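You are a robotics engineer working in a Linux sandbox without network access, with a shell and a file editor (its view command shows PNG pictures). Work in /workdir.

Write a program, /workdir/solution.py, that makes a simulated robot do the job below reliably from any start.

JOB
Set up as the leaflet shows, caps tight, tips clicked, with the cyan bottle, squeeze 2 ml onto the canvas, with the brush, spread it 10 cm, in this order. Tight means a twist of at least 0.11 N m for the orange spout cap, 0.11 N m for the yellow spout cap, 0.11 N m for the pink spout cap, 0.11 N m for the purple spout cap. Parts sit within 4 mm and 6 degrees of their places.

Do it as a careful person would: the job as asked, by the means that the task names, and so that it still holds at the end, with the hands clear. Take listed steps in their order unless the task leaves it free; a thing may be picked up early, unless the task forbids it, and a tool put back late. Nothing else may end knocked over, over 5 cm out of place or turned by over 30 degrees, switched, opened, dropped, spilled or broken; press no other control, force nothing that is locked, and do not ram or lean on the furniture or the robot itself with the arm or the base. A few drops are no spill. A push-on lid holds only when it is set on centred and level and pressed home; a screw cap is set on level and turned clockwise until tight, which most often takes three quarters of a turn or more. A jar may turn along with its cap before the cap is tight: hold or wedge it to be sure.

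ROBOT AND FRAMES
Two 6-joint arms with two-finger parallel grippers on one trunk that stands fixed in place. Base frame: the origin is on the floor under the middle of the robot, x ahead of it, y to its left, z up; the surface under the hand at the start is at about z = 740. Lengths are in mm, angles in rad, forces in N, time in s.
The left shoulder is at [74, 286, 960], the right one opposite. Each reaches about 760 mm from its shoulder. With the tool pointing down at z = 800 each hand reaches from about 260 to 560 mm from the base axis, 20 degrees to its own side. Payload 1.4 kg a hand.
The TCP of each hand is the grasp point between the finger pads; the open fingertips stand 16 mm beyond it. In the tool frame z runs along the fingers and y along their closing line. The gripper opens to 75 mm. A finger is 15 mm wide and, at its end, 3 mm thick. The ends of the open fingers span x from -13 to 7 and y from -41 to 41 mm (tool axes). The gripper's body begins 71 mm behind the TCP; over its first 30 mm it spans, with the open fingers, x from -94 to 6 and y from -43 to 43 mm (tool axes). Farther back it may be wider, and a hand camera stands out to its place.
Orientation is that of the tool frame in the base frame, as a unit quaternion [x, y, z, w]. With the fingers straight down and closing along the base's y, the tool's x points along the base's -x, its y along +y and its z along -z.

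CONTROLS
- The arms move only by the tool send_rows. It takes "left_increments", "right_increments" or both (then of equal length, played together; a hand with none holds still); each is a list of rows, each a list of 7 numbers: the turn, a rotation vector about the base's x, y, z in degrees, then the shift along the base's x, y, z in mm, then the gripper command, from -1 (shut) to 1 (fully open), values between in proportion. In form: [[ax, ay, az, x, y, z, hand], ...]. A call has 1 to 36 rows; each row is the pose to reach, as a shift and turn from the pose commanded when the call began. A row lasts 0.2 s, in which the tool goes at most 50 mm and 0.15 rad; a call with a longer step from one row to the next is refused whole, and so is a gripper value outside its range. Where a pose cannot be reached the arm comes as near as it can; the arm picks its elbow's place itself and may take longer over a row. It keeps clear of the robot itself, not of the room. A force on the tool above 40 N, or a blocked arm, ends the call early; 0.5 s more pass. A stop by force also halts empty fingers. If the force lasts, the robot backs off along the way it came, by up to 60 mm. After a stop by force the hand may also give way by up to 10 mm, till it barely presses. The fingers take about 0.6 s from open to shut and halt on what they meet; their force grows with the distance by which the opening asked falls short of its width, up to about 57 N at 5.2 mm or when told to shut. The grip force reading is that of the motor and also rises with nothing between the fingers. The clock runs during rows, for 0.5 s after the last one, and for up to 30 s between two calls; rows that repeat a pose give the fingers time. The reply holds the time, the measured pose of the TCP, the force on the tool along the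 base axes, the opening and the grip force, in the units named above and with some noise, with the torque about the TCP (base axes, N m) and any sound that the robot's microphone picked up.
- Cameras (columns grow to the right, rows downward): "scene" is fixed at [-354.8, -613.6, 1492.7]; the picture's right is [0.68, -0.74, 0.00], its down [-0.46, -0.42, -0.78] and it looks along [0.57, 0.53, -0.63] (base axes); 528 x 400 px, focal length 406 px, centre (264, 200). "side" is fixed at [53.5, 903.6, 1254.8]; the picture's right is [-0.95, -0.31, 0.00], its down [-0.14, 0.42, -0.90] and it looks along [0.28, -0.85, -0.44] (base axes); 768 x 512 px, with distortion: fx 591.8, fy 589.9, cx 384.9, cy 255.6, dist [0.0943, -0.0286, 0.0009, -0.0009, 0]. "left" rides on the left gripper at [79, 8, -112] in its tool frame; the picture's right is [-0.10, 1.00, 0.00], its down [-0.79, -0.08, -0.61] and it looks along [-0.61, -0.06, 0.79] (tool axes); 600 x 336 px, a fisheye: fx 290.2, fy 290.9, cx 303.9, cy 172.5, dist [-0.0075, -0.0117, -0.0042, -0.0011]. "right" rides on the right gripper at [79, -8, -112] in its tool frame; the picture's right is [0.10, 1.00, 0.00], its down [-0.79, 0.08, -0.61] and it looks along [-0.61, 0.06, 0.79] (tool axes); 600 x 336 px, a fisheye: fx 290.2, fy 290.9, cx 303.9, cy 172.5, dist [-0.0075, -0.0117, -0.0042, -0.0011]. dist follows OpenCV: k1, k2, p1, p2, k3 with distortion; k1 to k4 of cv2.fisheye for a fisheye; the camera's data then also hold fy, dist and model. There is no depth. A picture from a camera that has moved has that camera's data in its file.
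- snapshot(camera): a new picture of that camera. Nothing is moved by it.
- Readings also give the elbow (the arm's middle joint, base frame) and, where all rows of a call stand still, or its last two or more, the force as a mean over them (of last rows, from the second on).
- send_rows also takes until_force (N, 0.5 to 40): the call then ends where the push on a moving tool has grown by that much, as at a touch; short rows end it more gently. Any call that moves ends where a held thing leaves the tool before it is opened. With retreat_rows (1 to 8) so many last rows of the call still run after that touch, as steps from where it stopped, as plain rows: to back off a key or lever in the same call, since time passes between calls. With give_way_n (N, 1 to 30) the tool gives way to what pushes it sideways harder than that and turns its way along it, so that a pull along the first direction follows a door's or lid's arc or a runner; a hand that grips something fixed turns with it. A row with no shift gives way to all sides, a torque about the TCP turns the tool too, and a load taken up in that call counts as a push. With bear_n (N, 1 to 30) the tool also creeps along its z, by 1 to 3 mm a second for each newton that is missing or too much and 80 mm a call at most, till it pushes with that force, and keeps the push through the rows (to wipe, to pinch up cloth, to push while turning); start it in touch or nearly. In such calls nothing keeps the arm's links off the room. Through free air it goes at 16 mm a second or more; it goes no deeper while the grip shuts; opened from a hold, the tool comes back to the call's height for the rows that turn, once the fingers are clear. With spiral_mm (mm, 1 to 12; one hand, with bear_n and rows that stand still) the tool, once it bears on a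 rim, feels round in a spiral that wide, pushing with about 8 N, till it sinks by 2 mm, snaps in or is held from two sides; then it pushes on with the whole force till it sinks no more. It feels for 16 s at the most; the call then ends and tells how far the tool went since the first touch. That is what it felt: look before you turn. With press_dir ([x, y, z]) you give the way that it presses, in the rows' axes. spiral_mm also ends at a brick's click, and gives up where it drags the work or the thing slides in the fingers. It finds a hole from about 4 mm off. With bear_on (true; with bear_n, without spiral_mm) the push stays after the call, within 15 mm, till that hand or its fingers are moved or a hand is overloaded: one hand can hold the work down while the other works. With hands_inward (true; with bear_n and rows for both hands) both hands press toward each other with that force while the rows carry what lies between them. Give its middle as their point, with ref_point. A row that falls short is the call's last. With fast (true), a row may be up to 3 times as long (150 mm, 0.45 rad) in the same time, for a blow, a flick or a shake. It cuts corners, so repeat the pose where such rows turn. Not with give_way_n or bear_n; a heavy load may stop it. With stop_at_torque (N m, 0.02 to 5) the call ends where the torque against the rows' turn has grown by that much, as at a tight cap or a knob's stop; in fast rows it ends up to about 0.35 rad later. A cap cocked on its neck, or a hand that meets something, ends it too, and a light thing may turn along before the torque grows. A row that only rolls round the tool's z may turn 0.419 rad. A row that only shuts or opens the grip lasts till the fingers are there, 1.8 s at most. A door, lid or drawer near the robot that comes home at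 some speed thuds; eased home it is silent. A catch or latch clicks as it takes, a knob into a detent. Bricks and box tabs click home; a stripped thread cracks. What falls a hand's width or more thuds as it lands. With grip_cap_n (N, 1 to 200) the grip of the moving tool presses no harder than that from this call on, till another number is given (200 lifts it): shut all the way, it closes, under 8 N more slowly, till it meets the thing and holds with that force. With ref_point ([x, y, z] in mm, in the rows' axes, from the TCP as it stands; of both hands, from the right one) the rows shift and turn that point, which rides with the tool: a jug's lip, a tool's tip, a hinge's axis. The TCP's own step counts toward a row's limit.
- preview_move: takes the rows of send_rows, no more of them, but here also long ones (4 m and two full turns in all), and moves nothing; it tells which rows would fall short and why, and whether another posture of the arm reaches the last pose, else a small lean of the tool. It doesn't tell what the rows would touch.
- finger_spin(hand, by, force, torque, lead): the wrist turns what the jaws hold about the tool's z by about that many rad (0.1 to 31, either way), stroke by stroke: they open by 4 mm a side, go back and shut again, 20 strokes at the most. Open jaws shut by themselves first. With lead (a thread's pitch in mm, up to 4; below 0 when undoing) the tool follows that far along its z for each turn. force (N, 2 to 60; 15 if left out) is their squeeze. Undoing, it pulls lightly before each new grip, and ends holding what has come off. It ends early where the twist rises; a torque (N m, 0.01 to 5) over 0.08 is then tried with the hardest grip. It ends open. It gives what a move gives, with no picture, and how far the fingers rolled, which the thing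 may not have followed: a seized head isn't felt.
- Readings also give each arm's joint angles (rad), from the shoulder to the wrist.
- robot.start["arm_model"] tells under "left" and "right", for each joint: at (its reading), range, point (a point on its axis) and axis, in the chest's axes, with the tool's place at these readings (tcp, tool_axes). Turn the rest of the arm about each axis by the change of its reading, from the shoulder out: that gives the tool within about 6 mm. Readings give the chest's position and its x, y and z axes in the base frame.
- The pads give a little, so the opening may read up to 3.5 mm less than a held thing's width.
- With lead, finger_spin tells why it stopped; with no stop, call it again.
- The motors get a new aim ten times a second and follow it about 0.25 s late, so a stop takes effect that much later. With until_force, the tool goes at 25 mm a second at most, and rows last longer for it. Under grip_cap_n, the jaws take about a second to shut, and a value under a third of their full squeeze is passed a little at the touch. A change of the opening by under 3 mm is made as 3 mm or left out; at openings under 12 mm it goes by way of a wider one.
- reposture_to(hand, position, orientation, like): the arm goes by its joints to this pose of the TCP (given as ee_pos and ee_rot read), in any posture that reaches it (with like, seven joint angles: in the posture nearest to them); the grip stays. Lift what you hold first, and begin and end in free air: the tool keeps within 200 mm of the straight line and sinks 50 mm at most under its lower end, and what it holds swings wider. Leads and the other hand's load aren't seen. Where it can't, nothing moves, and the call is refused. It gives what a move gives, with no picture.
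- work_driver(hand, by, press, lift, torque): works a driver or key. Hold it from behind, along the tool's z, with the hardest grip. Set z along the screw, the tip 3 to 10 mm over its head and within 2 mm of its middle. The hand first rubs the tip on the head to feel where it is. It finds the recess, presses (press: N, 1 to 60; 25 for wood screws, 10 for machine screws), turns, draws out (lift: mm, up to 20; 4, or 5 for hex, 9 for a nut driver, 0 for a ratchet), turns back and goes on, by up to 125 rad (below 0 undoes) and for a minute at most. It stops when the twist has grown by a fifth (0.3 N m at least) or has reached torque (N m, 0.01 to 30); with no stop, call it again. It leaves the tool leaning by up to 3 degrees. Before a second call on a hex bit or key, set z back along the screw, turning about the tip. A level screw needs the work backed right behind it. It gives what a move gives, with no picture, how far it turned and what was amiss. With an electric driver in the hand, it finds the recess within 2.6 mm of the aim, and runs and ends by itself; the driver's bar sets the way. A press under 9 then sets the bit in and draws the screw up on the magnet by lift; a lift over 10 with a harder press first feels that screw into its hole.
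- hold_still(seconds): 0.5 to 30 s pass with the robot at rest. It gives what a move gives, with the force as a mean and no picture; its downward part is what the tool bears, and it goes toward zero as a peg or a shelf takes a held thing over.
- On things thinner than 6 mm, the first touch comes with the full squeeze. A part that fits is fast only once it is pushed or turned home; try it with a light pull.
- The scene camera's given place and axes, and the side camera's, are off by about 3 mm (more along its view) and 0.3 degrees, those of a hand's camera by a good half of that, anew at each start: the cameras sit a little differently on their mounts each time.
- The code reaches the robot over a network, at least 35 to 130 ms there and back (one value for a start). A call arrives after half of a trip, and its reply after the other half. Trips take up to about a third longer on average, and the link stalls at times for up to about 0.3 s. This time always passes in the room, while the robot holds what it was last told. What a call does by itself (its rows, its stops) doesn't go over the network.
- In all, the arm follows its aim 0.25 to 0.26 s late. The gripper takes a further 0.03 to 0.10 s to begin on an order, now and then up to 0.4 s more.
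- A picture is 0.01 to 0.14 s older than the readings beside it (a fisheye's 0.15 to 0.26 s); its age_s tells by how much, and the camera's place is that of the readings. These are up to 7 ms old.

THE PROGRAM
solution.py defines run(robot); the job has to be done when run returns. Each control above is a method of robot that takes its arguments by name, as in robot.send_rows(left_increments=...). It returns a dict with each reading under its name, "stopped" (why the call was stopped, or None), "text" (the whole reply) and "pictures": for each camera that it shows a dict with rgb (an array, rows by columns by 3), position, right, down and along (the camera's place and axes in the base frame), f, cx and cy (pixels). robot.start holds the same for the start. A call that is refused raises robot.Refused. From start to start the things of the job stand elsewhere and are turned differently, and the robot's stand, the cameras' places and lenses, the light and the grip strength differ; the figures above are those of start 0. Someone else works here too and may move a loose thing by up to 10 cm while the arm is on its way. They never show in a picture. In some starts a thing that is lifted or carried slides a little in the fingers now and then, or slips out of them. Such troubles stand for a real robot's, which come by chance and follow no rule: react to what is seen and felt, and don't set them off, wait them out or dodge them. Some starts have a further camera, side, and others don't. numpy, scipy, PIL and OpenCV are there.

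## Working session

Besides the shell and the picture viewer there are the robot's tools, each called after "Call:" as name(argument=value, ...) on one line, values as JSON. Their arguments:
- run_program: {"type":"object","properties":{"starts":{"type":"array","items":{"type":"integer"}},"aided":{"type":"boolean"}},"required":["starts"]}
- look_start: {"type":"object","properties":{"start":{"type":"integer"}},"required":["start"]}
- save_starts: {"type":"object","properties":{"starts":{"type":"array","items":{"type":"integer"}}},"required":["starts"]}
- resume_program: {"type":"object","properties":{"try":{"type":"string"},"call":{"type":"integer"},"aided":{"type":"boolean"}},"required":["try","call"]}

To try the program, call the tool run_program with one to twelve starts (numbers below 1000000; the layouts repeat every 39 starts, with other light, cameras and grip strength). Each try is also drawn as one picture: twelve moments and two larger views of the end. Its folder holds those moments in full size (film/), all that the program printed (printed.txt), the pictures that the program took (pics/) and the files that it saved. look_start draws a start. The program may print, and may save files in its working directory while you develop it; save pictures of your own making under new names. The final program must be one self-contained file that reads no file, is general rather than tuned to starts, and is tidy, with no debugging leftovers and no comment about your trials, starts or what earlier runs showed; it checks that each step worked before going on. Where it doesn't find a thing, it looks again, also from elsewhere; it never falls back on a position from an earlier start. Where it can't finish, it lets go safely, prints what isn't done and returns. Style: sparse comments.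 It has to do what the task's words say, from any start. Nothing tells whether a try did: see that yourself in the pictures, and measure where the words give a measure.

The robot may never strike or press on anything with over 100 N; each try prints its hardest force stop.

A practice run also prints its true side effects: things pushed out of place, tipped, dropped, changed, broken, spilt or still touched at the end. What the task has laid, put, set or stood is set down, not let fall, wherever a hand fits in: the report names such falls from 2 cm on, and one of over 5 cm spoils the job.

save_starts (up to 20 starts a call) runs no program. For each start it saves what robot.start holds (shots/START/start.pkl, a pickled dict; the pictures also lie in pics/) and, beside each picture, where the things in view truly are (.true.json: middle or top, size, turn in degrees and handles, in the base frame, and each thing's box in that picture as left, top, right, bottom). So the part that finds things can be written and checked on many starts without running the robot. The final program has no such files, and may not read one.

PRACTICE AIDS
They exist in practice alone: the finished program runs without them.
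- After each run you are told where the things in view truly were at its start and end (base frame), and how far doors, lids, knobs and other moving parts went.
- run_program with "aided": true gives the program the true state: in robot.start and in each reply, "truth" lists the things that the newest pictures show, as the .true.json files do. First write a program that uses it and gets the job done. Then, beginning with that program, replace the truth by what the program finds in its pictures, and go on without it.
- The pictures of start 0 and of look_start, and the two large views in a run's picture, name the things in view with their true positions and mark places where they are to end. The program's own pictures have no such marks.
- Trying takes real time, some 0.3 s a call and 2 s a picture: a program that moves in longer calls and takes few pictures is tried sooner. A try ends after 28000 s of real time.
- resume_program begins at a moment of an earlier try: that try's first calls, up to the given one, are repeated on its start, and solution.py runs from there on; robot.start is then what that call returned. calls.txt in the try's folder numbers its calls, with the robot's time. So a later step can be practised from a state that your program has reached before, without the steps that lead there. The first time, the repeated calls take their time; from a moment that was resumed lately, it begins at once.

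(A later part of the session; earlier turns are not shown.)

```bash
cd /workdir/w; cat src/e_world.py
```

```text
# ---------------------------------------------------------------- what is known of the room

PARKED = {"left": np.array([0.35, 0.0, 1.6, 1.25, 0.0, 0.0]), "right": np.array([-0.15, 0.0, 1.6, 1.25, 0.0, 0.0])}
SURVEY = {"left": [(290, 90, 960, -35, -5), (290, 240, 960, -20, -8), (280, 380, 960, 10, -8), (420, 250, 960, -60, 25),
                   (380, 160, 940, -10, 15)],
          "right": [(290, -90, 975, 35, -3), (280, -270, 975, 20, -5), (270, -400, 975, -10, -5), (440, -320, 975, 0, 12),
                    (430, -230, 975, 65, 25), (400, -160, 975, 10, 15)]}


def crowding(clearance):
    return np.where(clearance > 0, (7 / (np.abs(clearance) + 1.5)) ** 2, np.inf)


class World:
    """The arms, the things, and the ways of looking at them and of moving among them."""

    def __init__(self, robot):
        self.robot, self.calibration = robot, Calibration()
        self.arms = [Arm(robot, self.calibration, side) for side in FEET]
        self.tray = Thing("tray", "tray")
        self.tray.put(self.calibration.tray())
        self.canvas, self.brush = Thing("canvas", "canvas", "marble"), Thing("brush", "brush", "orange")
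        self.cyan, self.cup = Thing("cyan bottle", "squeeze bottle", "teal"), Thing("drip cup", "cup", "hollow")
        self.risers = [Thing("riser", "riser", "sky") for _ in FRAMES]
        self.bottles, self.caps, self.tips = ([Thing(f"{colour} {kind}", kind, colour) for colour in COLOURS]
                                              for kind in ("bottle", "cap", "tip"))
        self.things = [self.canvas, self.brush, *self.risers, self.cyan, *self.bottles, self.cup, *self.caps, *self.tips]
        self.fixtures = [self.tray]
        self.plate = Thing("base plate", "room", pieces=[block((-90, 172), (-445, 445), (790, 862))])
        self.plate.put(np.eye(4))
        self.room = [self.plate]
        self.white = {}

    def other(self, arm):
        return self.arms[arm is self.arms[0]]

    def solids(self, *without):
        return [thing for thing in self.fixtures + self.things if thing.local is not None
                and not any(thing is left or thing.rides_on(left) for left in without)]

    def standing(self, *without):
        return [thing for thing in self.solids(*without) if thing in self.fixtures or not thing.lost]

    def on_table(self, place):
        x, y = apply(inverse(self.tray.pose), place)[0, :2]
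        return -215 < x < 340 and abs(y) < 700 and not (-80 < x < 175 and abs(y) < 170)

    # Looking

    def look(self, arm):
        """Takes a picture and learns from the tray in it where the camera is."""
        picture = self.robot.snapshot(camera=arm.side)["pictures"][arm.side]
        arm.q = solve_joints(inverse(FEET[arm.side]) @ View.stated_pose(picture) @ inverse(MOUNTS[arm.side]))
        view = View(picture, *self.calibration.expect(arm.side, arm.q, arm.drift))
        view.arm, view.q, view.drift = arm, arm.q, arm.drift
        view.clear &= 1 - view.silhouette(finger_hulls(arm.gap), 3, self.calibration.mount(arm.side))
        centres, radii = self.other(arm).balls(self.other(arm).q, self.other(arm).gap)
        for pixel, size in zip(view.project(centres), radii / norm(centres - view.eye) * view.focal[0]):
            cv2.circle(view.clear, tuple(map(int, pixel)), int(1.1 * size) + 2, 0, -1)
        view.white = self.white.get(arm.side, view.white)
        view.placed = self.place_view(view)
        if view.placed:
            arm.trim = self.calibration.trim(arm.side, arm.q, arm.drift, view.pose)
            if arm.side not in self.white and view.balance(apply(self.tray.pose, BARE_TABLE)):
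                self.white[arm.side] = view.white
        else:
            view.pose = arm.pose @ self.calibration.mount(arm.side)
            view.doubt = spread(0.7, 0.15)
        DEV.viewed(self, view)  # dev
        return view

    def place_view(self, view):
        """Fits a view to the tray, which may have slid; tells whether that worked."""
        calibration, tray, state = self.calibration, self.tray.pose, (view.arm.side, view.q, view.drift)
        hidden = view.silhouette([hull for thing in self.solids(self.plate) if thing is not self.tray
                                  and norm(thing.pose[:2, 3] - view.eye[:2]) < 700 for hull in thing.hulls()], 2)
        saved = calibration.covariance.copy()
        best = None
        for slide in (0, 4, 50):
            calibration.loosen_tray(slide, slide / 5)
            view.pose, view.doubt = calibration.expect(*state)
            vague = view.doubt.diagonal()[:3].max() > 3 ** 2 or view.doubt.diagonal()[3:].max() > (0.7 * DEG) ** 2
            start = None
            if view.doubt.diagonal()[:3].max() > 12 ** 2 or view.doubt.diagonal()[3:].max() > (1.2 * DEG) ** 2:
                start = nudged(view.pose, search(lambda x: tray_match(view, tray, nudged(view.pose, x), hidden), view.doubt))
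            fit = fit_camera(view, tray, start, hidden, (8, 5, 3, 2) if vague else (5, 3, 2))
            if fit is None:
                break
            step = difference(fit[0], view.pose)
            surprise = step @ np.linalg.solve(view.doubt, step)
            DEV.note("tray", slide, fit[3], surprise, step * (1, 1, 1, 57.3, 57.3, 57.3))  # dev
            if fit[3] > (0.7 if slide > 10 else 0.55) and surprise < 25:
                best = fit
                break
        if best is None:
            calibration.covariance = saved
            view.pose, view.doubt = calibration.expect(*state)
            return False
        view.doubt = np.linalg.inv(np.linalg.inv(view.doubt) + best[1]) + spread(0.15, 0.03)
        view.pose = calibration.learn(*state, *best[:3])
        self.tray.put(calibration.tray())
        return True

    def level_of(self, thing):
        return TABLE + 50 if thing is self.canvas else TABLE

    def seek(self, thing, views, within=np.inf):
        """Searches the views for a thing, near its last place if asked; tells whether it was found."""
        others = self.standing(thing)

        def allowed(place):
            return (self.on_table(place) and (thing.local is None or norm(place - thing.pose[:3, 3]) < within)
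                    and all(other.distance(place[None] + (0, 0, 8))[0] > 4 for other in others))

        found = find(thing, views, self.level_of(thing), others, allowed)
        DEV.note("seek", thing.name, found and (round(float(found[0]), 2), found[1][:3, 3]))  # dev
        if found is None or found[0] < thing.convincing:
            return False
        thing.put(found[1])
        thing.doubt, thing.lost = found[2], False
        return True

    def refit(self, thing, view, slide=4.0):
        """Measures a standing thing anew. Gives None if it is out of sight, else whether it is there."""
        others = self.standing(thing)
        pose, doubt = fit_thing(thing, thing.pose, resting(thing, slide), [view], others)
        score, count = likeness(thing, pose, [view], others)
        DEV.note("refit", thing.name, score, count, difference(pose, thing.pose) * (1, 1, 1, 57.3, 57.3, 57.3), np.sqrt(doubt.diagonal()[:2]))  # dev
        if count < 10:
            return None
        if score < thing.convincing:
            return False
        thing.put(pose, thing.carrier)
        thing.doubt, thing.lost = doubt, False
        return True

    def review(self, view):
        """Checks the loose things in a view and follows those that have been moved."""
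        for thing in self.things:
            if thing.carrier is None and not thing.lost and norm(thing.pose[:3, 3] - view.eye) < 480:
                score, count = likeness(thing, thing.pose, [view], self.standing(thing))
                if count >= 16 and score < 0.6 * thing.convincing and self.refit(thing, view) is False:
                    thing.lost = True
        for thing in self.things:
            if thing.lost:
                self.seek(thing, [view], 140)

    def viewpoints(self, arm, middle, without, floor):
        """Joint angles from which the hand's camera has a free sight of a place, the best first."""
        foot = FEET[arm.side][:3, 3]
        bearing = np.arctan2(middle[1] - foot[1], middle[0] - foot[0])
        swing, tilt, reach, aside = grid(np.arange(-60, 61, 20), (-20, -8, 4, 16, 28, 40), (210, 260, 320, 390, 470), (-0.45, 0, 0.45)).T
        poses = hand_pose(np.zeros(3), bearing + swing * DEG, tilt * DEG)
        cameras = poses @ self.calibration.mount(arm.side)
        rays = (cameras[:, :3, :3] @ np.c_[aside, 0 * aside - 0.36, 0 * aside + 1][..., None])[..., 0]
        eyes = middle - rays / norm(rays)[:, None] * reach[:, None]
        poses[:, :3, 3] = eyes - cameras[:, :3, 3]
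        q = arm.motors(poses)
        cost = reach / 100 + 4 * (1 + rays[:, 2] / norm(rays)) + 1.5 * np.abs(aside) + joint_way(q, arm.goal) / 400
        for other in self.solids(arm, *without):
            for piece in other.pieces:
                cost += 5 * pierces(piece, apply(inverse(other.pose), middle)[0], apply(inverse(other.pose), eyes), 6.0, False)
        good = np.flatnonzero((joint_room(q) > 0.05) & (poses[:, 2, 3] > floor))
        if len(good):
            good = good[self.clearance(arm, q[good], 60, partner=False) > 25]
        return q[good[np.argsort(cost[good])]]

    def look_at(self, arm, thing, floor=TABLE + 185, opening=None):
        """Looks at a thing from above, with the other hand if this one cannot."""
        for arm in arm, self.other(arm):
            choices = self.viewpoints(arm, apply(thing.pose, thing.middle)[0], (thing,), floor)
            if len(choices):
                break
        else:
            raise Failed(f"the {thing.name} cannot be looked at")
        self.make_way(arm)
        self.travel(arm, choices[0], opening)
        view = self.look(arm)
        self.review(view)
        return view

    def survey(self):
        """Calibrates both hands on the tray and finds all things."""
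        views = []
        for arm in self.arms:
            self.travel(arm, PARKED[arm.side], opening=10, careful=False)
        for arm in self.arms:
            for x, y, z, azimuth, tilt in SURVEY[arm.side]:
                self.travel(arm, arm.motors(hand_pose((x, y, z), azimuth * DEG, tilt * DEG)), careful=False)
                views.append(self.look(arm))
            self.travel(arm, PARKED[arm.side], careful=False)
        if len(self.white) < 2:
            raise Failed("the tray was not found")
        for view in views:
            view.white, view.cache = self.white[view.arm.side], {}
            view.pose, view.doubt = self.calibration.expect(view.arm.side, view.q, view.drift)
            fit = fit_camera(view, self.tray.pose)
            if fit is not None and fit[3] > 0.55:
                view.pose = fit[0]
        for thing in self.things:
            self.seek(thing, views)
        self.furnish()
        DEV.surveyed(self, views)  # dev

    def furnish(self):
        """Adds the canvas's stand, the wall and the room that the leaflet may take."""
        tray = self.tray.pose
        deepest = max([apply(inverse(tray), thing.pose[:3, 3])[0, 0] for thing in self.things if not thing.lost] + [155])
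        wedges = [Piece([(x + dx, y, TABLE + z) for y in ys for dx, z in ((0, 0), (125, 280), (300, 0), (300, 280))])
                  for x, ys in ((183, (-190, 300)), (deepest + 35, (-360, -190)))]
        behind = Thing("leaflet", "room", pieces=wedges + [block((-300, 500), (-800, -720), (TABLE, 1400))])
        behind.put(tray)
        self.room = [self.plate, behind]
        if not self.canvas.lost:
            stand = Thing("stand", "stand")
            stand.put(self.canvas.pose @ shift(0, 0, -50))
            self.fixtures = [self.tray, stand]

    # Moving

    def clearance(self, arm, q, gap, without=(), load=True, partner=True):
        """The least distance between the arm and the room, for each set of joint angles."""
        centres, radii = arm.balls(q, gap, load)
        above = centres[..., 2] - radii - TABLE
        # The fingertips may go right down to the table.
        above[..., :8] += 12
        least = above.min(-1)
        low, high = centres.min((0, 1)) - 90, centres.max((0, 1)) + 90
        for thing in self.solids(arm, *without) + self.room:
            middle = apply(thing.pose, thing.middle)[0]
            if norm(middle - np.clip(middle, low, high)) < thing.radius:
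                least = np.minimum(least, (thing.distance(centres) - radii).min(-1))
        if partner:
            there, sizes = self.other(arm).balls(self.other(arm).q, self.other(arm).gap)
            apart = cdist(centres.reshape(-1, 3), there[18:]) - sizes[18:]
            least = np.minimum(least, (apart.min(1).reshape(centres.shape[:2]) - radii).min(-1) - 30)
        return least

    def route(self, arm, goal, gap, upright):
        """Corners of a free way in joint space, as short and as roomy as can be found."""
        ends = np.array([arm.goal, goal])
        poses = self.calibration.tool(arm.side, ends)
        inward = (FEET[arm.side][:3, 3] - poses[:, :3, 3]) * (1, 1, 0)
        inward /= norm(inward)[:, None]
        rng = np.random.default_rng(1)
        lifts = grid((0, 35, 80, 130), (0, 35, 80, 130))
        plain = np.zeros((len(lifts), 2, 3))
        plain[..., 2] = lifts
        varied = rng.uniform(0, 120, (40, 2, 1)) * inward + rng.uniform((-25, -25, 20), (25, 25, 220), (40, 2, 3))
        best = np.inf, None
        for offsets in (plain, varied):
            vias = np.clip(arm.motors(shift(*np.moveaxis(offsets, -1, 0)) @ poses), JOINT_LOW + 0.02, JOINT_HIGH - 0.02)
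            for pair in vias:
                corners = np.vstack([ends[0], pair, ends[1]])
                length = np.r_[0, np.cumsum(joint_way(corners[:-1], corners[1:]) + 1e-6)]
                if length[-1] / 100 > best[0]:
                    continue
                at = np.linspace(0, length[-1], 3 + int(length[-1] / 22))[1:-1]
                q = np.stack([np.interp(at, length, c) for c in corners.T], 1)
                allowance = np.clip(18 - 0.3 * np.minimum(at, length[-1] - at), 0, None)
                cost = length[-1] / 100 + 3 * crowding(self.clearance(arm, q, gap) - 10 + allowance).max()
                if upright:
                    cost += (lean(self.calibration.tool(arm.side, q) @ arm.held.local).max() / (14 * DEG)) ** 4
                if cost < best[0]:
                    best = cost, corners[1:]
            if best[0] < joint_way(*ends) / 100 + 4:
                break
        if best[1] is None:
            raise Failed("no free way for the arm")
        return best[1]

    def travel(self, arm, goal, opening=None, careful=True, upright=None, rest=1):
        gap = max(arm.gap, opening or 0)
        upright = arm.held is not None if upright is None else upright
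        corners = self.route(arm, goal, gap, upright) if careful else [goal]
        arm.trim = np.zeros(6)
        if not arm.follow(corners, 40.0 if arm.held is None else 30.0, opening=opening, rest=rest):
            raise Failed("the arm was stopped on its way")

    def make_way(self, arm):
        other = self.other(arm)
        if joint_way(other.goal, PARKED[other.side]) > 20:
            self.travel(other, PARKED[other.side], rest=0)
```

```bash
cd /workdir/w; cat src/f_hands.py x2.py devhooks.py build.py ed.py; cat dev.py
```

```text
# ---------------------------------------------------------------- picking up and setting down

# Width between the fingers, height of their lowest corner, squeeze, weight.
GRIPS = {"riser": (35.5, 46.0, 25.0, 0.1), "bottle": (23.6, 97.0, 30.0, 1.0), "cap": (32.0, 2.5, 15.0, 0.0),
         "tip": (13.0, 4.0, 15.0, 0.0), "cup": (47.5, 42.0, 6.0, 0.1)}
TILTS = np.array([-16, -8, 0, 8, 16, 24, 31, 37, 42, 46, 50, 55, 60, 66, 72]) * DEG
RISE = 32.0


def holds_of(thing):
    """Tool poses in a thing's frame, one for each tilt."""
    height = GRIPS[thing.kind][1] + 5.5 * (np.abs(np.sin(TILTS)) + np.cos(TILTS))
    return hand_pose(np.outer(height, (0, 0, 1)), 0.0, TILTS) @ shift(0, 0, -11)


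def spins_of(thing):
    return turn("z", np.arange(thing.fold) * 2 * np.pi / thing.fold)


class Site:
    """Where a thing is to go: a pose on a carrier, which it enters from above by some depth."""

    def __init__(self, carrier, local, depth=0.0):
        self.carrier, self.local, self.depth = carrier, local, depth

    @property
    def pose(self):
        return self.local if self.carrier is None else self.carrier.pose @ self.local


class Hands(World):
    def rate(self, arm, thing, site, holds):
        """The cost of coming straight down to a thing at a site, for each hold and each spin of the thing."""
        tools = site.pose @ spins_of(thing) @ holds[:, None]
        q = arm.motors(shift(0, 0, np.linspace(0, RISE + site.depth, 3))[:, None, None] @ tools)
        room = joint_room(q).min(0)
        good, cost = room > 0.0, np.full(room.shape, np.inf)
        if good.any():
            clearance = self.clearance(arm, q[:, good].reshape(-1, 6), GRIPS[thing.kind][0] + 14, (thing,), False, False)
            cost[good] = (crowding(clearance.reshape(3, -1).min(0) - 1) + (0.12 / (room[good] + 0.02)) ** 2
                          + 0.25 * (q[0, good, 4:] ** 2).sum(-1) + (np.pi - lean(tools[good])) ** 2)
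        return cost

    def spots(self, thing, count):
        """Free places on the table that both arms can reach."""
        places = apply(self.tray.pose, grid(np.arange(-170, 130, 30), np.arange(-390, 391, 30), [TABLE]))
        free = np.min([other.distance(places + (0, 0, height)) for other in self.solids(thing) + self.room for height in (8, 50)], 0)
        reach = np.max([norm(places[:, :2] - foot[:2, 3]) for foot in FEET.values()], 0)
        cost = crowding((free - 28) / 3) + (reach / 480) ** 6
        chosen = []
        while len(chosen) < count and np.isfinite(cost.min()):
            chosen.append(places[cost.argmin()])
            cost[norm(places - chosen[-1]) < 55] = np.inf
        return chosen

    def leg(self, thing, start, end):
        """The best way for one arm to take a thing from site to site: (cost, arm, hold)."""
        holds, best = holds_of(thing), (np.inf, None, None)
        for arm in self.arms:
            there = self.rate(arm, thing, end, holds).min(1)
            if np.isfinite(there.min()):
                cost = self.rate(arm, thing, start, holds) + there[:, None]
                tilt, spin = np.unravel_index(cost.argmin(), cost.shape)
                if cost.min() < best[0]:
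                    best = cost.min(), arm, spins_of(thing)[spin] @ holds[tilt]
        return best

    def plan(self, thing, site):
        """The next move of a thing toward its site, straight or by way of a stop: (cost, arm, hold, site)."""
        start = Site(None, thing.pose)
        best = *self.leg(thing, start, site), site
        for place in self.spots(thing, 5) if best[0] > 9 else ():
            for angle in (0, 30, 60) if thing.fold == 4 else (0,):
                stop = Site(None, shift(*place) @ turn("z", angle * DEG))
                cost, arm, hold = self.leg(thing, start, stop)
                if cost + 5 < best[0]:
                    cost += 5 + self.leg(thing, stop, site)[0]
                    best = (cost, arm, hold, stop) if cost < best[0] else best
        DEV.note("plan", thing.name, best[0], best[1] and best[1].side, "direct" if best[3] is site else best[3].pose[:2, 3], best[1] and 180 - lean(best[2]) / DEG)  # dev
        return best

    def pick(self, arm, thing, hold):
        width, _, squeeze, weight = GRIPS[thing.kind]
        above = shift(0, 0, RISE)
        self.travel(arm, arm.motors(above @ thing.pose @ hold), width + 14)
        view = self.look(arm)
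        there = self.refit(thing, view, 1.5)
        DEV.draw(self, view, "pick", [thing])  # dev
        if there is False:
            raise Failed(f"the {thing.name} is no longer there")
        arm.settle(shift(0, 0, 6) @ thing.pose @ hold)
        arm.glide(shift(0, 0, -2.5) @ thing.pose @ hold, 4.0)
        DEV.note("at grasp", difference(thing.pose @ hold, arm.pose)[:3])  # dev
        arm.grip(0, squeeze)
        if abs(arm.gap - width + 1) > 4:
            arm.grip(width + 14)
            arm.glide(above @ arm.target)
            raise Failed(f"the fingers missed the {thing.name}")
        offset = (inverse(thing.pose @ hold) @ arm.pose)[:3, 3]
        thing.carrier, thing.local, arm.held = arm, shift(-offset[0], 0, -offset[2]) @ inverse(hold), thing
        arm.bare_bias = arm.bias
        arm.glide(above @ arm.target, force=(0, 0, weight))

    def check_hold(self, arm, view, slide=1.5):
        """Measures how the thing lies in the hand."""
        thing, tool = arm.held, view.pose @ inverse(self.calibration.mount(arm.side))
        axes = np.kron(np.eye(2), tool[:3, :3])
        lever = np.eye(6)
        lever[:3, 3:] = np.cross(thing.local[:3, 3] - (0, 0, 11), np.eye(3))
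        doubt = axes @ lever @ spread((slide, 0.7, slide), (0.3, slide, 0.3)) @ lever.T @ axes.T
        saved, view.doubt = view.doubt, spread(0.1, 0.02)
        pose, doubt = fit_thing(thing, tool @ thing.local, doubt, [view], ())
        view.doubt = saved
        score, count = likeness(thing, pose, [view], ())
        DEV.note("hold", thing.name, score, count, difference(inverse(tool) @ pose, thing.local) * (1, 1, 1, 57.3, 57.3, 57.3), np.sqrt(doubt.diagonal()) * (1, 1, 1, 57.3, 57.3, 57.3))  # dev
        if score > thing.convincing:
            thing.local = inverse(tool) @ pose
        DEV.draw(self, view, "hold", [thing])  # dev

    def bring(self, arm, site):
        """Carries the held thing to just above its site; gives the tool's pose as a function of height."""
        thing = arm.held
        cost = self.rate(arm, thing, site, inverse(thing.local)[None])[0]
        if np.isinf(cost.min()):
            raise Failed(f"the {thing.name} cannot be brought to its place")
        spin = spins_of(thing)[cost.argmin()]

        def tool(height, x=0.0, y=0.0):
            return shift(x, y, height) @ site.pose @ spin @ inverse(thing.local)

        self.travel(arm, arm.motors(tool(site.depth + RISE)))
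        self.check_hold(arm, self.look(arm))
        for _ in range(3):
            arm.settle(tool(site.depth + 5))
            self.check_hold(arm, self.look(arm), 0.5)
            miss = difference(thing.pose, site.pose)
            DEV.note("hover", miss[:3], lean(thing.pose) / DEG)  # dev
            if norm(miss[:2]) < 1.2:
                break
        return tool

    def release(self, arm, site):
        thing, arm.held = arm.held, None
        pose = thing.pose
        pose = shift(pose[0, 3], pose[1, 3], site.pose[2, 3]) @ turn("z", heading(pose))
        thing.put(pose, site.carrier)
        arm.grip(GRIPS[thing.kind][0] + 12)
        arm.bias = arm.bare_bias
        arm.glide(shift(0, 0, RISE) @ arm.target, force=np.zeros(3))

    def enter(self, arm, site, tool, radius):
        """Lowers the held thing onto the site's rim and circles there lightly, so that it drops in."""
        row = np.arange(22)
        height = np.interp(row, (-1, 6), (site.depth + 5, max(site.depth - 7, -3)))
        circle = np.interp(row, (3, 8, 16, 20), (0, 0.6, 1, 0)) * radius * np.exp(0.9j * row)
        arm.wiggle(arm.motors(tool(height, circle.real, circle.imag)), np.interp(row, (0, 16, 21), (1.2, 1.6, 0.4)))
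        height = difference(arm.pose, tool(0))[2]
        DEV.note("entered", difference(arm.pose, tool(0))[:3])  # dev
        return height < site.depth - 2

    def set_down(self, arm, site):
        tool = self.bring(arm, site)
        if site.depth:
            self.enter(arm, site, tool, 1.8)
        arm.glide(tool(-3), 5.0, force=(0, 0, -1), rest=1)
        DEV.note("down", difference(arm.pose, tool(0)) * (1, 1, 1, 57.3, 57.3, 57.3))  # dev
        self.check_hold(arm, self.look(arm), 1.0)
        self.release(arm, site)
        self.calibration.loosen_tray(0.5, 0.1)

    def move(self, thing, site):
        while thing.carrier is None:
            _, arm, hold, end = self.plan(thing, site)
            self.refit(thing, self.look_at(arm, thing))
            _, arm, hold, end = self.plan(thing, site)
            self.make_way(arm)
            self.pick(arm, thing, hold)
            self.set_down(arm, end)
            view = self.look_at(arm, thing, TABLE + 110)
            self.refit(thing, view)
            DEV.note("placed", thing.name, difference(thing.pose, end.pose) * (1, 1, 1, 57.3, 57.3, 57.3))  # dev
            DEV.draw(self, view, "placed", [thing])  # dev
def run(robot):
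    w = Hands(Counting(robot)); w.survey()
    todo = list(w.risers)
    for x, y in FRAMES:
        site = Site(w.tray, shift(x, y, MAT), 3.3)
        t = min(todo, key=lambda t: w.plan(t, site)[0]); todo.remove(t)
        w.move(t, site)
    DEV.save(w, "risers")
    for t, (x, y) in zip(w.bottles, HOLES):
        w.move(t, Site(w.tray, shift(x, y, MAT), 23.6))
    DEV.save(w, "bottles")


import pickle, time, os
from PIL import Image, ImageDraw
np.set_printoptions(precision=2, suppress=True, linewidth=200)


class Dev:
    def __init__(self):
        self.log, self.n, self.calls, self.t, self.sends = None, 0, 0, 0, []
        self.quiet = False
    def note(self, *a):
        if self.log is None:
            self.log = open("log.txt", "w")
        print(f"[{self.calls} t{self.t:.0f} c{time.process_time():.0f}]", *[f"{x:.2f}" if isinstance(x, (float, np.floating)) else x for x in a], file=self.log, flush=True)
    def sent(self, arm, reply, options):
        self.t = reply["t"]
        s = arm.side
        self.note("  sent", s[0], "lag", ((arm.aim - arm.q) * 1000).round(), "miss", difference(arm.target, arm.pose)[:3].round(1), "gap", arm.gap, "gf", reply[s + "_grip_force"],
                  "F", reply.get(s + "_mean force", reply[s + "_ft_force"]), "T", reply[s + "_wrist_torque"], options or "", reply["stopped"] or "")
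        extra = [l for l in reply["text"].split("\n") if not l.startswith(("t:", "left_", "right_", "chest ", "left joints", "right joints")) and l.strip()]
        if extra and extra != [reply["stopped"]]:
            self.note("  TEXT", extra)
    def viewed(self, world, view):
        self.n += 1
        view.n = self.n
        self.note("view", self.n, view.arm.side, "placed" if view.placed else "-", "tray", world.calibration.x[-3:] * (1, 1, 57.3))
    def draw(self, world, view, tag="", things=None, scale=1.5):
        im = Image.fromarray(view.rgb).resize((int(view.rgb.shape[1] * scale), int(view.rgb.shape[0] * scale)), Image.BICUBIC)
        d = ImageDraw.Draw(im)
        for t in things or world.things:
            if t.local is None or norm(t.pose[:3, 3] - view.eye) > 700: continue
            for paint, pts, n, dep in outline(view, t, t.pose, world.solids() if things else ()):
                for x, y in (view.project(apply(t.pose, pts)) + 0.5) * scale - 0.5: d.point((x, y), fill=(255, 0, 0) if t.lost else (0, 255, 0))
        P = apply(world.tray.pose, TRAY_POINTS)
        for x, y in (view.project(P)[view.sees(P)] + 0.5) * scale - 0.5: d.point((x, y), fill=(255, 255, 0))
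        im = im.rotate(180) if view.fisheye else im
        ImageDraw.Draw(im).text((5, 20), f"{view.n} {tag}", fill=(255, 255, 0))
        os.makedirs("v", exist_ok=True); im.save(f"v/{view.n:03d}.jpg", quality=88)
    def surveyed(self, world, views):
        for v in views: self.draw(world, v, "survey")
        for t in world.things: self.note(t.name, None if t.lost else (t.pose[:3, 3], heading(t.pose) / DEG))
        for side in FEET: self.note(side, world.calibration.part(side)[:18] / DEG, world.calibration.part(side)[18:24], world.calibration.part(side)[24:] / DEG)
    def save(self, world, name):
        pickle.dump(dict(state=freeze(world), calls=self.calls, n=self.n), open(f"state_{name}.pkl", "wb"))
        self.note("SAVED", name, "call", self.calls)


def freeze(obj):
    import io
    class P(pickle.Pickler):
        def persistent_id(self, o):
            if isinstance(o, Counting): return "robot"
            if isinstance(o, type) and globals().get(o.__name__) is o and o.__module__ == __name__: return "class " + o.__name__
    b = io.BytesIO(); P(b).dump(obj); return b.getvalue()


def thaw(path, robot=None):
    import io
    D = pickle.load(open(path, "rb"))
    class U(pickle.Unpickler):
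        def persistent_load(self, pid): return robot if pid == "robot" else globals()[pid[6:]]
    DEV.calls, DEV.n = D["calls"], D["n"]
    return U(io.BytesIO(D["state"])).load()


class Counting:
    """Counts the calls and keeps the replies for a replay."""
    def __init__(self, robot):
        self.robot, self.start, self.Refused = robot, robot.start, robot.Refused
        self.file = open("replies.pkl", "wb")
        self.keep(robot.start, "start", {})
    def keep(self, reply, name, kw):
        slim = dict(reply)
        if name != "start":
            slim["pictures"] = {c: dict(p, rgb=cv2.imencode(".png", p["rgb"])[1]) for c, p in (reply.get("pictures") or {}).items()}
        pickle.dump((name, kw, slim), self.file); self.file.flush()
    def __getattr__(self, name):
        if name.startswith("__"): raise AttributeError(name)
        def call(**kw):
            reply = getattr(self.robot, name)(**kw)
            DEV.calls += 1
            self.keep(reply, name, kw)
            return reply
        return call


DEV = Dev()
import sys,glob,re
src=''.join(open(f).read() for f in sorted(glob.glob('/workdir/w/src/*.py')))
if len(sys.argv)>1 and sys.argv[1]=='final':
    src=''.join(l for l in src.splitlines(True) if not l.rstrip().endswith('# dev'))
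else:
    src+=open('/workdir/w/devhooks.py').read()+''.join('\n\n'+open(f).read() for f in sys.argv[1:])
compile(src,'solution.py','exec')
open('/workdir/solution.py','w').write(src); print(len(src.splitlines()),'lines')
def edit(p,*pairs):
    p='/workdir/w/src/'+p if '/' not in p else p
    s=open(p).read()
    for pair in pairs:
        if len(pair)==2:
            a,b=pair; assert a in s,(p,a); s=s.replace(a,b)
        else:
            a,e,b=pair; i=s.index(a); j=s.index(e,i) if e else len(s); s=s[:i]+b+s[j:]
    open(p,'w').write(s)
import sys,glob,pickle,json
sys.path.insert(0,'/workdir/w')
src=''.join(open(f).read() for f in sorted(glob.glob('/workdir/w/src/*.py')))+open('/workdir/w/devhooks.py').read()
open('/workdir/w/full.py','w').write(src)
from full import *
from truth import truth
from mont import mont
from PIL import Image, ImageDraw
np.set_printoptions(precision=2,suppress=True,linewidth=170)
def load(s): return pickle.load(open(f'/workdir/shots/{s}/start.pkl','rb'))
def true_tray(s):
    c=[t['centre'] for t in truth(s) if t['name']=='canvas'][0]; return shift(c[0]-81.6,c[1]-335.1,0.)
FOOT=FEET
def lock(cal,h,q,drift,p,gap,white,wide):
    pose,doubt=cal.expect(h,q,drift); v=View(p,pose,doubt); v.hand=h; v.gap=gap; tray=cal.tray()
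    v.clear&=1-v.silhouette(finger_hulls(gap),4,MOUNTS[h])
    if h in white: v.white=white[h]
    st=None; big=np.sqrt(doubt.diagonal()[:3].max())>3 or np.sqrt(doubt.diagonal()[3:].max())>0.7*DEG
    if big: st=nudged(pose,search(lambda x:tray_match(v,tray,nudged(pose,x),v.clear*0),doubt,count=1200 if wide else 300))
    f=fit_camera(v,tray,st,reaches=(8,5,3,2) if big else (5,3,2)); v.share=0 if f is None else f[3]; v.step=np.zeros(6)
    if v.share>0.5:
        v.step=difference(f[0],pose)*[1,1,1,57.3,57.3,57.3]
        v.pose=cal.learn(h,q,drift,*f[:3]); v.doubt=np.linalg.inv(np.linalg.inv(doubt)+f[1])
        if h not in white and v.balance(apply(cal.tray(),BARE_TABLE)): white[h]=v.white
    v.q=q; v.drift=drift
    return v
def old_views(run,s,verbose=False):
    D=pickle.load(open(f'/workdir/runs/{run}/data.pkl','rb'))
    cal=Calibration(); white={}
    for rnd in range(2):
        out=[]; prev={}; cal.covariance=np.diag(cal.SCALE**2) if rnd==0 else cal.covariance
        for i,p in enumerate(D['pics']):
            h=p['cam']
            if h not in FEET: continue
            L=D['log'][p['log']]; q=solve_joints(inverse(FEET[h])@View.stated_pose(p)@inverse(MOUNTS[h]))
            drift=np.clip((q-prev.get(h,q))/0.01,-1,1); prev[h]=q
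            v=lock(cal,h,q,drift,p,L[h+'_finger_gap'],white,i==0); v.i=i; out.append(v)
            if verbose and rnd==0: print(i,h,'share %.2f'%v.share,v.step,cal.x[-3:]*[1,1,57.3])
    return out,cal
def true_things(s,T=None):
    out=[]
    for t in T or truth(s):
        n=t['name']; w=n.split()
        kind,paint={'stool':('riser','sky'),'canvas':('canvas','marble'),'small':('cup','hollow')}.get(w[0]) or (('bottle',w[1]) if w[0]=='short' else (w[2],w[0]))
        th=Thing(n,kind,paint); c=t['centre']
        th.put(shift(c[0],c[1],t['foot_top_z'][0])@turn('z',(t['yaw']+(90 if kind=='canvas' else 0))*DEG)); out.append(th)
    return out
def kit():
    L=[Thing('canvas','canvas','marble'),Thing('brush','brush','orange')]+[Thing(f'riser {i}','riser','sky') for i in range(4)]
    L+=[Thing('cyan bottle','squeeze bottle','teal')]+[Thing(c+' bottle','bottle',c) for c in COLOURS]+[Thing('cup','cup','hollow')]
    return L+[Thing(c+' '+k,k,c) for k in('cap','tip') for c in COLOURS]
def draw(v,things,scale=1.5,others=None):
    im=Image.fromarray(v.rgb).resize((int(v.rgb.shape[1]*scale),int(v.rgb.shape[0]*scale)),Image.BICUBIC); d=ImageDraw.Draw(im)
    for t in things:
        if t.pose is None: continue
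        for paint,pts,n,dep in outline(v,t,t.pose,[o for o in (others or things) if o.pose is not None]):
            for x,y in (v.project(apply(t.pose,pts))+0.5)*scale-0.5: d.point((x,y),fill=(0,255,0))
    return im.rotate(180) if v.fisheye else im
def survey_offline(V,T,verbose=True,s=None):
    tray=Thing('tray','tray'); tray.put(T); known=[tray]; K=kit(); TT=true_things(s) if s is not None else []
    def allowed(p):
        x,y,_=apply(inverse(T),p)[0]; return -200<x<330 and -680<y<600 and not(-87<x and abs(y)<175)
    res=[]
    for t in K:
        t0=time.time(); r=find(t,V,790. if t.kind=='canvas' else TABLE,known,allowed)
        if r is None: res.append((t.name,0,None,None)); verbose and print(t.name,'NONE'); continue
        if r[0]>0.3: t.put(r[1]); t.doubt=r[2]; known.append(t)
        c=[u for u in TT if u.kind==t.kind and u.paint==t.paint]; e=None
        if c:
            P=true_tray(s)@inverse(T)@r[1]; u=min(c,key=lambda u:norm(u.pose[:2,3]-P[:2,3])); e=np.r_[P[:3,3]-u.pose[:3,3],wrap(heading(P)-heading(u.pose),np.pi/2)/DEG if t.kind in HEADINGS else 0]
        res.append((t.name,r[0],r[1],e))
        if verbose: print(t.name.ljust(14),'%.2f'%r[0],r[1][:3,3].round(1),'%.0f'%(heading(r[1])/DEG),e,np.sqrt(r[2].diagonal()[:2]),'%.2fs'%(time.time()-t0))
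    return known,res
import time

def replies(run):
    out=[]
    with open(f'/workdir/runs/{run}/replies.pkl','rb') as f:
        while True:
            try: out.append(pickle.load(f))
            except EOFError: break
    return out
class Replay:
    class Refused(Exception): pass
    def __init__(self,run,skip=0):
        self.R=replies(run); self.start=self.R[0][2]; self.i=1+skip
    def __getattr__(self,name):
        if name.startswith('__'): raise AttributeError(name)
        def call(**kw):
            n,k,r=self.R[self.i]; self.i+=1; assert n==name,(n,name,self.i)
            r=dict(r); r['pictures']={c:dict(p,rgb=cv2.imdecode(p['rgb'],1)) for c,p in r['pictures'].items()}
            return r
        return call
import full, os
def replay_survey(run):
    os.makedirs('/tmp/rp',exist_ok=True); os.chdir('/tmp/rp'); keep=[]
    w=World(Replay(run)); DEV.surveyed=lambda w,v: keep.extend(v); w.survey(); os.chdir('/workdir/w'); return w,keep
def views_of(run,state,skip=lambda i:False):
    """all hand views of a run, placed with the calibration of a saved state"""
    w=thaw(f'/workdir/runs/{state}'); out=[]; gap={}
    for t in w.things: t.local=None
    for i,(n,k,r) in enumerate(replies(run)):
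        for s in FEET: gap[s]=r.get(s+'_finger_gap',gap.get(s))
        if n=='snapshot' and k['camera'] in FEET and not skip(i):
            s=k['camera']; p=r['pictures'][s]; p=dict(p,rgb=cv2.imdecode(p['rgb'],1))
            q=solve_joints(inverse(FEET[s])@View.stated_pose(p)@inverse(MOUNTS[s])); pose,doubt=w.calibration.expect(s,q,0*q)
            v=View(p,pose,doubt+spread(.7,.1)); v.clear&=1-v.silhouette(finger_hulls(gap[s]),3,w.calibration.mount(s)); v.white=w.white[s]; v.side=s; v.call=i; v.gap=gap[s]; v.q=q
            f=fit_camera(v,w.tray.pose); v.share=0 if f is None else f[3]
            if v.share>0.5: v.pose=f[0]
            v.cache={}; out.append(v)
    return w,out
```

```bash
cd /workdir; grep -n -E "plan|placed|entered|hover|TEXT|SAVED|down|at grasp" runs/013_start0/log.txt | grep -v "view" | cut -c1-220; ls runs/013_start0 runs/013_start0/v
```

```text
80:[26 t50 c30] plan riser 1.85 right direct 37.00
81:[26 t50 c30] plan riser 1.69 left direct 31.00
82:[26 t50 c30] plan riser 1.50 left direct 31.00
83:[26 t50 c30] plan riser 2.77 left direct 31.00
84:[26 t50 c30] plan riser 1.50 left direct 31.00
89:[28 t80 c30] plan riser 1.49 left direct 31.00
96:[32 t90 c30] at grasp [-1.37 -0.37  0.17]
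109:[39 t107 c31] hover [-1.4   0.1   6.49] 0.34
115:[41 t110 c31] hover [-1.19  1.05  6.09] 0.46
121:[43 t114 c31] hover [1.11 0.31 9.89] 0.23
123:[44 t119 c31] entered [-0.33 -0.53  0.52]
125:[45 t121 c31] down [ 0.25 -0.04  0.42 -0.23 -0.01  0.07]
135:[50 t125 c32] placed riser [  0.5   -0.43   0.04   0.    -0.   -90.17]
136:[50 t125 c32] plan riser 0.31 left direct 0.00
137:[50 t125 c32] plan riser 0.34 left direct 8.00
138:[50 t125 c32] plan riser 0.42 left direct 8.00
139:[50 t125 c32] plan riser 0.31 left direct 0.00
144:[52 t129 c32] plan riser 0.31 left direct 0.00
152:[56 t138 c32] at grasp [-1.51  0.18  0.5 ]
164:[62 t151 c33] hover [-1.54  0.21  8.34] 0.38
170:[64 t154 c33] hover [ 0.94 -0.71  8.65] 0.31
172:[65 t160 c33] entered [ 0.43 -1.07  5.31]
174:[66 t161 c33] down [ 0.72 -0.68  5.11 -0.43 -0.11 -0.15]
184:[71 t166 c34] placed riser [ 1.79  2.35  0.06 -0.    0.02 95.59]
185:[71 t166 c34] plan riser 0.81 left direct 16.00
186:[71 t166 c34] plan riser 1.46 left direct 16.00
187:[71 t166 c34] plan riser 0.81 left direct 16.00
191:[73 t170 c34] plan riser 0.90 left direct 16.00
199:[77 t180 c34] at grasp [-1.47  0.35  0.71]
211:[83 t196 c34] hover [-0.45  0.62  7.1 ] 0.19
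213:[84 t201 c34] entered [ 0.03 -0.53  0.02]
215:[85 t202 c34] down [-0.56 -0.62  0.21 -0.14 -0.03  0.14]
225:[90 t207 c35] placed riser [-0.14 -0.99 -0.02 -0.    0.01 -0.14]
226:[90 t207 c35] plan riser 0.34 left direct 0.00
227:[90 t207 c35] plan riser 0.34 left direct 0.00
232:[92 t212 c35] plan riser 0.35 left direct 0.00
240:[96 t222 c35] at grasp [-0.79 -1.6   1.1 ]
252:[102 t235 c36] hover [-0.4   0.11  7.97] 0.10
254:[103 t241 c36] entered [ 0.42 -0.6   0.09]
256:[104 t242 c36] down [ 0.23 -0.8  -0.3  -0.21  0.01 -0.11]
266:[109 t247 c36] placed riser [ 0.73 -0.45 -0.04  0.   -0.02  0.24]
267:[109 t247 c36] SAVED risers call 109
268:[109 t247 c36] plan orange bottle 2.01 right direct 50.00
274:[112 t254 c37] plan orange bottle 2.01 right direct 50.00
281:[116 t267 c37] at grasp [-0.69  0.68  0.85]
292:[123 t284 c38] hover [-1.74 -3.13 22.98] 1.01
297:[125 t288 c38] hover [ 0.21  0.67 29.81] 0.33
299:[126 t293 c38] entered [ 1.08  0.03 21.85]
301:[127 t295 c38] down [ 6.13  4.13 19.79  1.95 -2.45 -0.29]
309:[132 t300 c38] placed orange bottle [ 9.61  6.42  0.    0.    0.   99.65]
310:[132 t300 c38] plan yellow bottle 1.40 right direct 42.00
314:[134 t306 c39] plan yellow bottle 1.40 right direct 42.00
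321:[138 t316 c39] at grasp [-0.21  0.77  0.35]
331:[144 t331 c40] hover [-0.63 -2.21 25.88] 0.49
336:[146 t335 c40] hover [-0.4  -1.29 27.11] 0.47
341:[148 t338 c40] hover [ 0.86 -0.83 29.58] 0.28
343:[149 t344 c40] entered [-0.34 -0.09 16.61]
345:[150 t346 c40] down [-1.49 -0.92 -1.45 -0.47  0.25 -0.25]
353:[155 t351 c40] placed yellow bottle [-1.92 -2.95 -0.05  0.01 -0.   69.76]
354:[155 t351 c40] plan pink bottle 1.10 right direct 31.00
359:[157 t354 c41] plan pink bottle 1.09 right direct 31.00
367:[161 t364 c41] at grasp [-0.53 -0.12 -0.69]
377:[167 t376 c41] hover [-0.64 -1.24 26.85] 0.52
382:[169 t380 c42] hover [ 0.12 -0.91 28.84] 0.34
384:[170 t385 c42] entered [-0.73 -0.74 16.03]
386:[171 t387 c42] down [-1.8  -0.5  -1.05 -0.26  0.08  0.12]
395:[176 t392 c42] placed pink bottle [-1.36 -0.68  0.11  0.01  0.   40.06]
396:[176 t392 c42] plan purple bottle 0.79 right direct 24.00
401:[178 t397 c43] plan purple bottle 0.78 right direct 24.00
408:[182 t407 c43] at grasp [-0.36 -0.23 -0.62]
418:[188 t421 c43] hover [-1.63 -1.24 25.35] 0.78
423:[190 t424 c43] hover [ 0.89 -0.1  28.66] 0.02
425:[191 t429 c43] entered [-0.36 -0.33 18.66]
427:[192 t432 c43] down [-1.15 -0.57 -0.93 -0.04  0.31  0.05]
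437:[197 t437 c44] placed purple bottle [-1.04 -0.78  0.07  0.02  0.01 60.01]
438:[197 t437 c44] SAVED bottles call 197
runs/013_start0:
calls.txt
film
film.png
log.txt
pics
printed.txt
replies.pkl
solution.py
state_bottles.pkl
state_risers.pkl
v

runs/013_start0/v:
001.jpg
002.jpg
003.jpg
004.jpg
005.jpg
006.jpg
007.jpg
008.jpg
009.jpg
010.jpg
011.jpg
013.jpg
014.jpg
015.jpg
016.jpg
017.jpg
018.jpg
019.jpg
021.jpg
022.jpg
023.jpg
024.jpg
025.jpg
026.jpg
028.jpg
029.jpg
030.jpg
031.jpg
032.jpg
034.jpg
035.jpg
036.jpg
037.jpg
038.jpg
040.jpg
041.jpg
042.jpg
043.jpg
044.jpg
045.jpg
047.jpg
048.jpg
049.jpg
050.jpg
051.jpg
052.jpg
053.jpg
055.jpg
056.jpg
057.jpg
058.jpg
059.jpg
060.jpg
062.jpg
063.jpg
064.jpg
065.jpg
066.jpg
067.jpg
```

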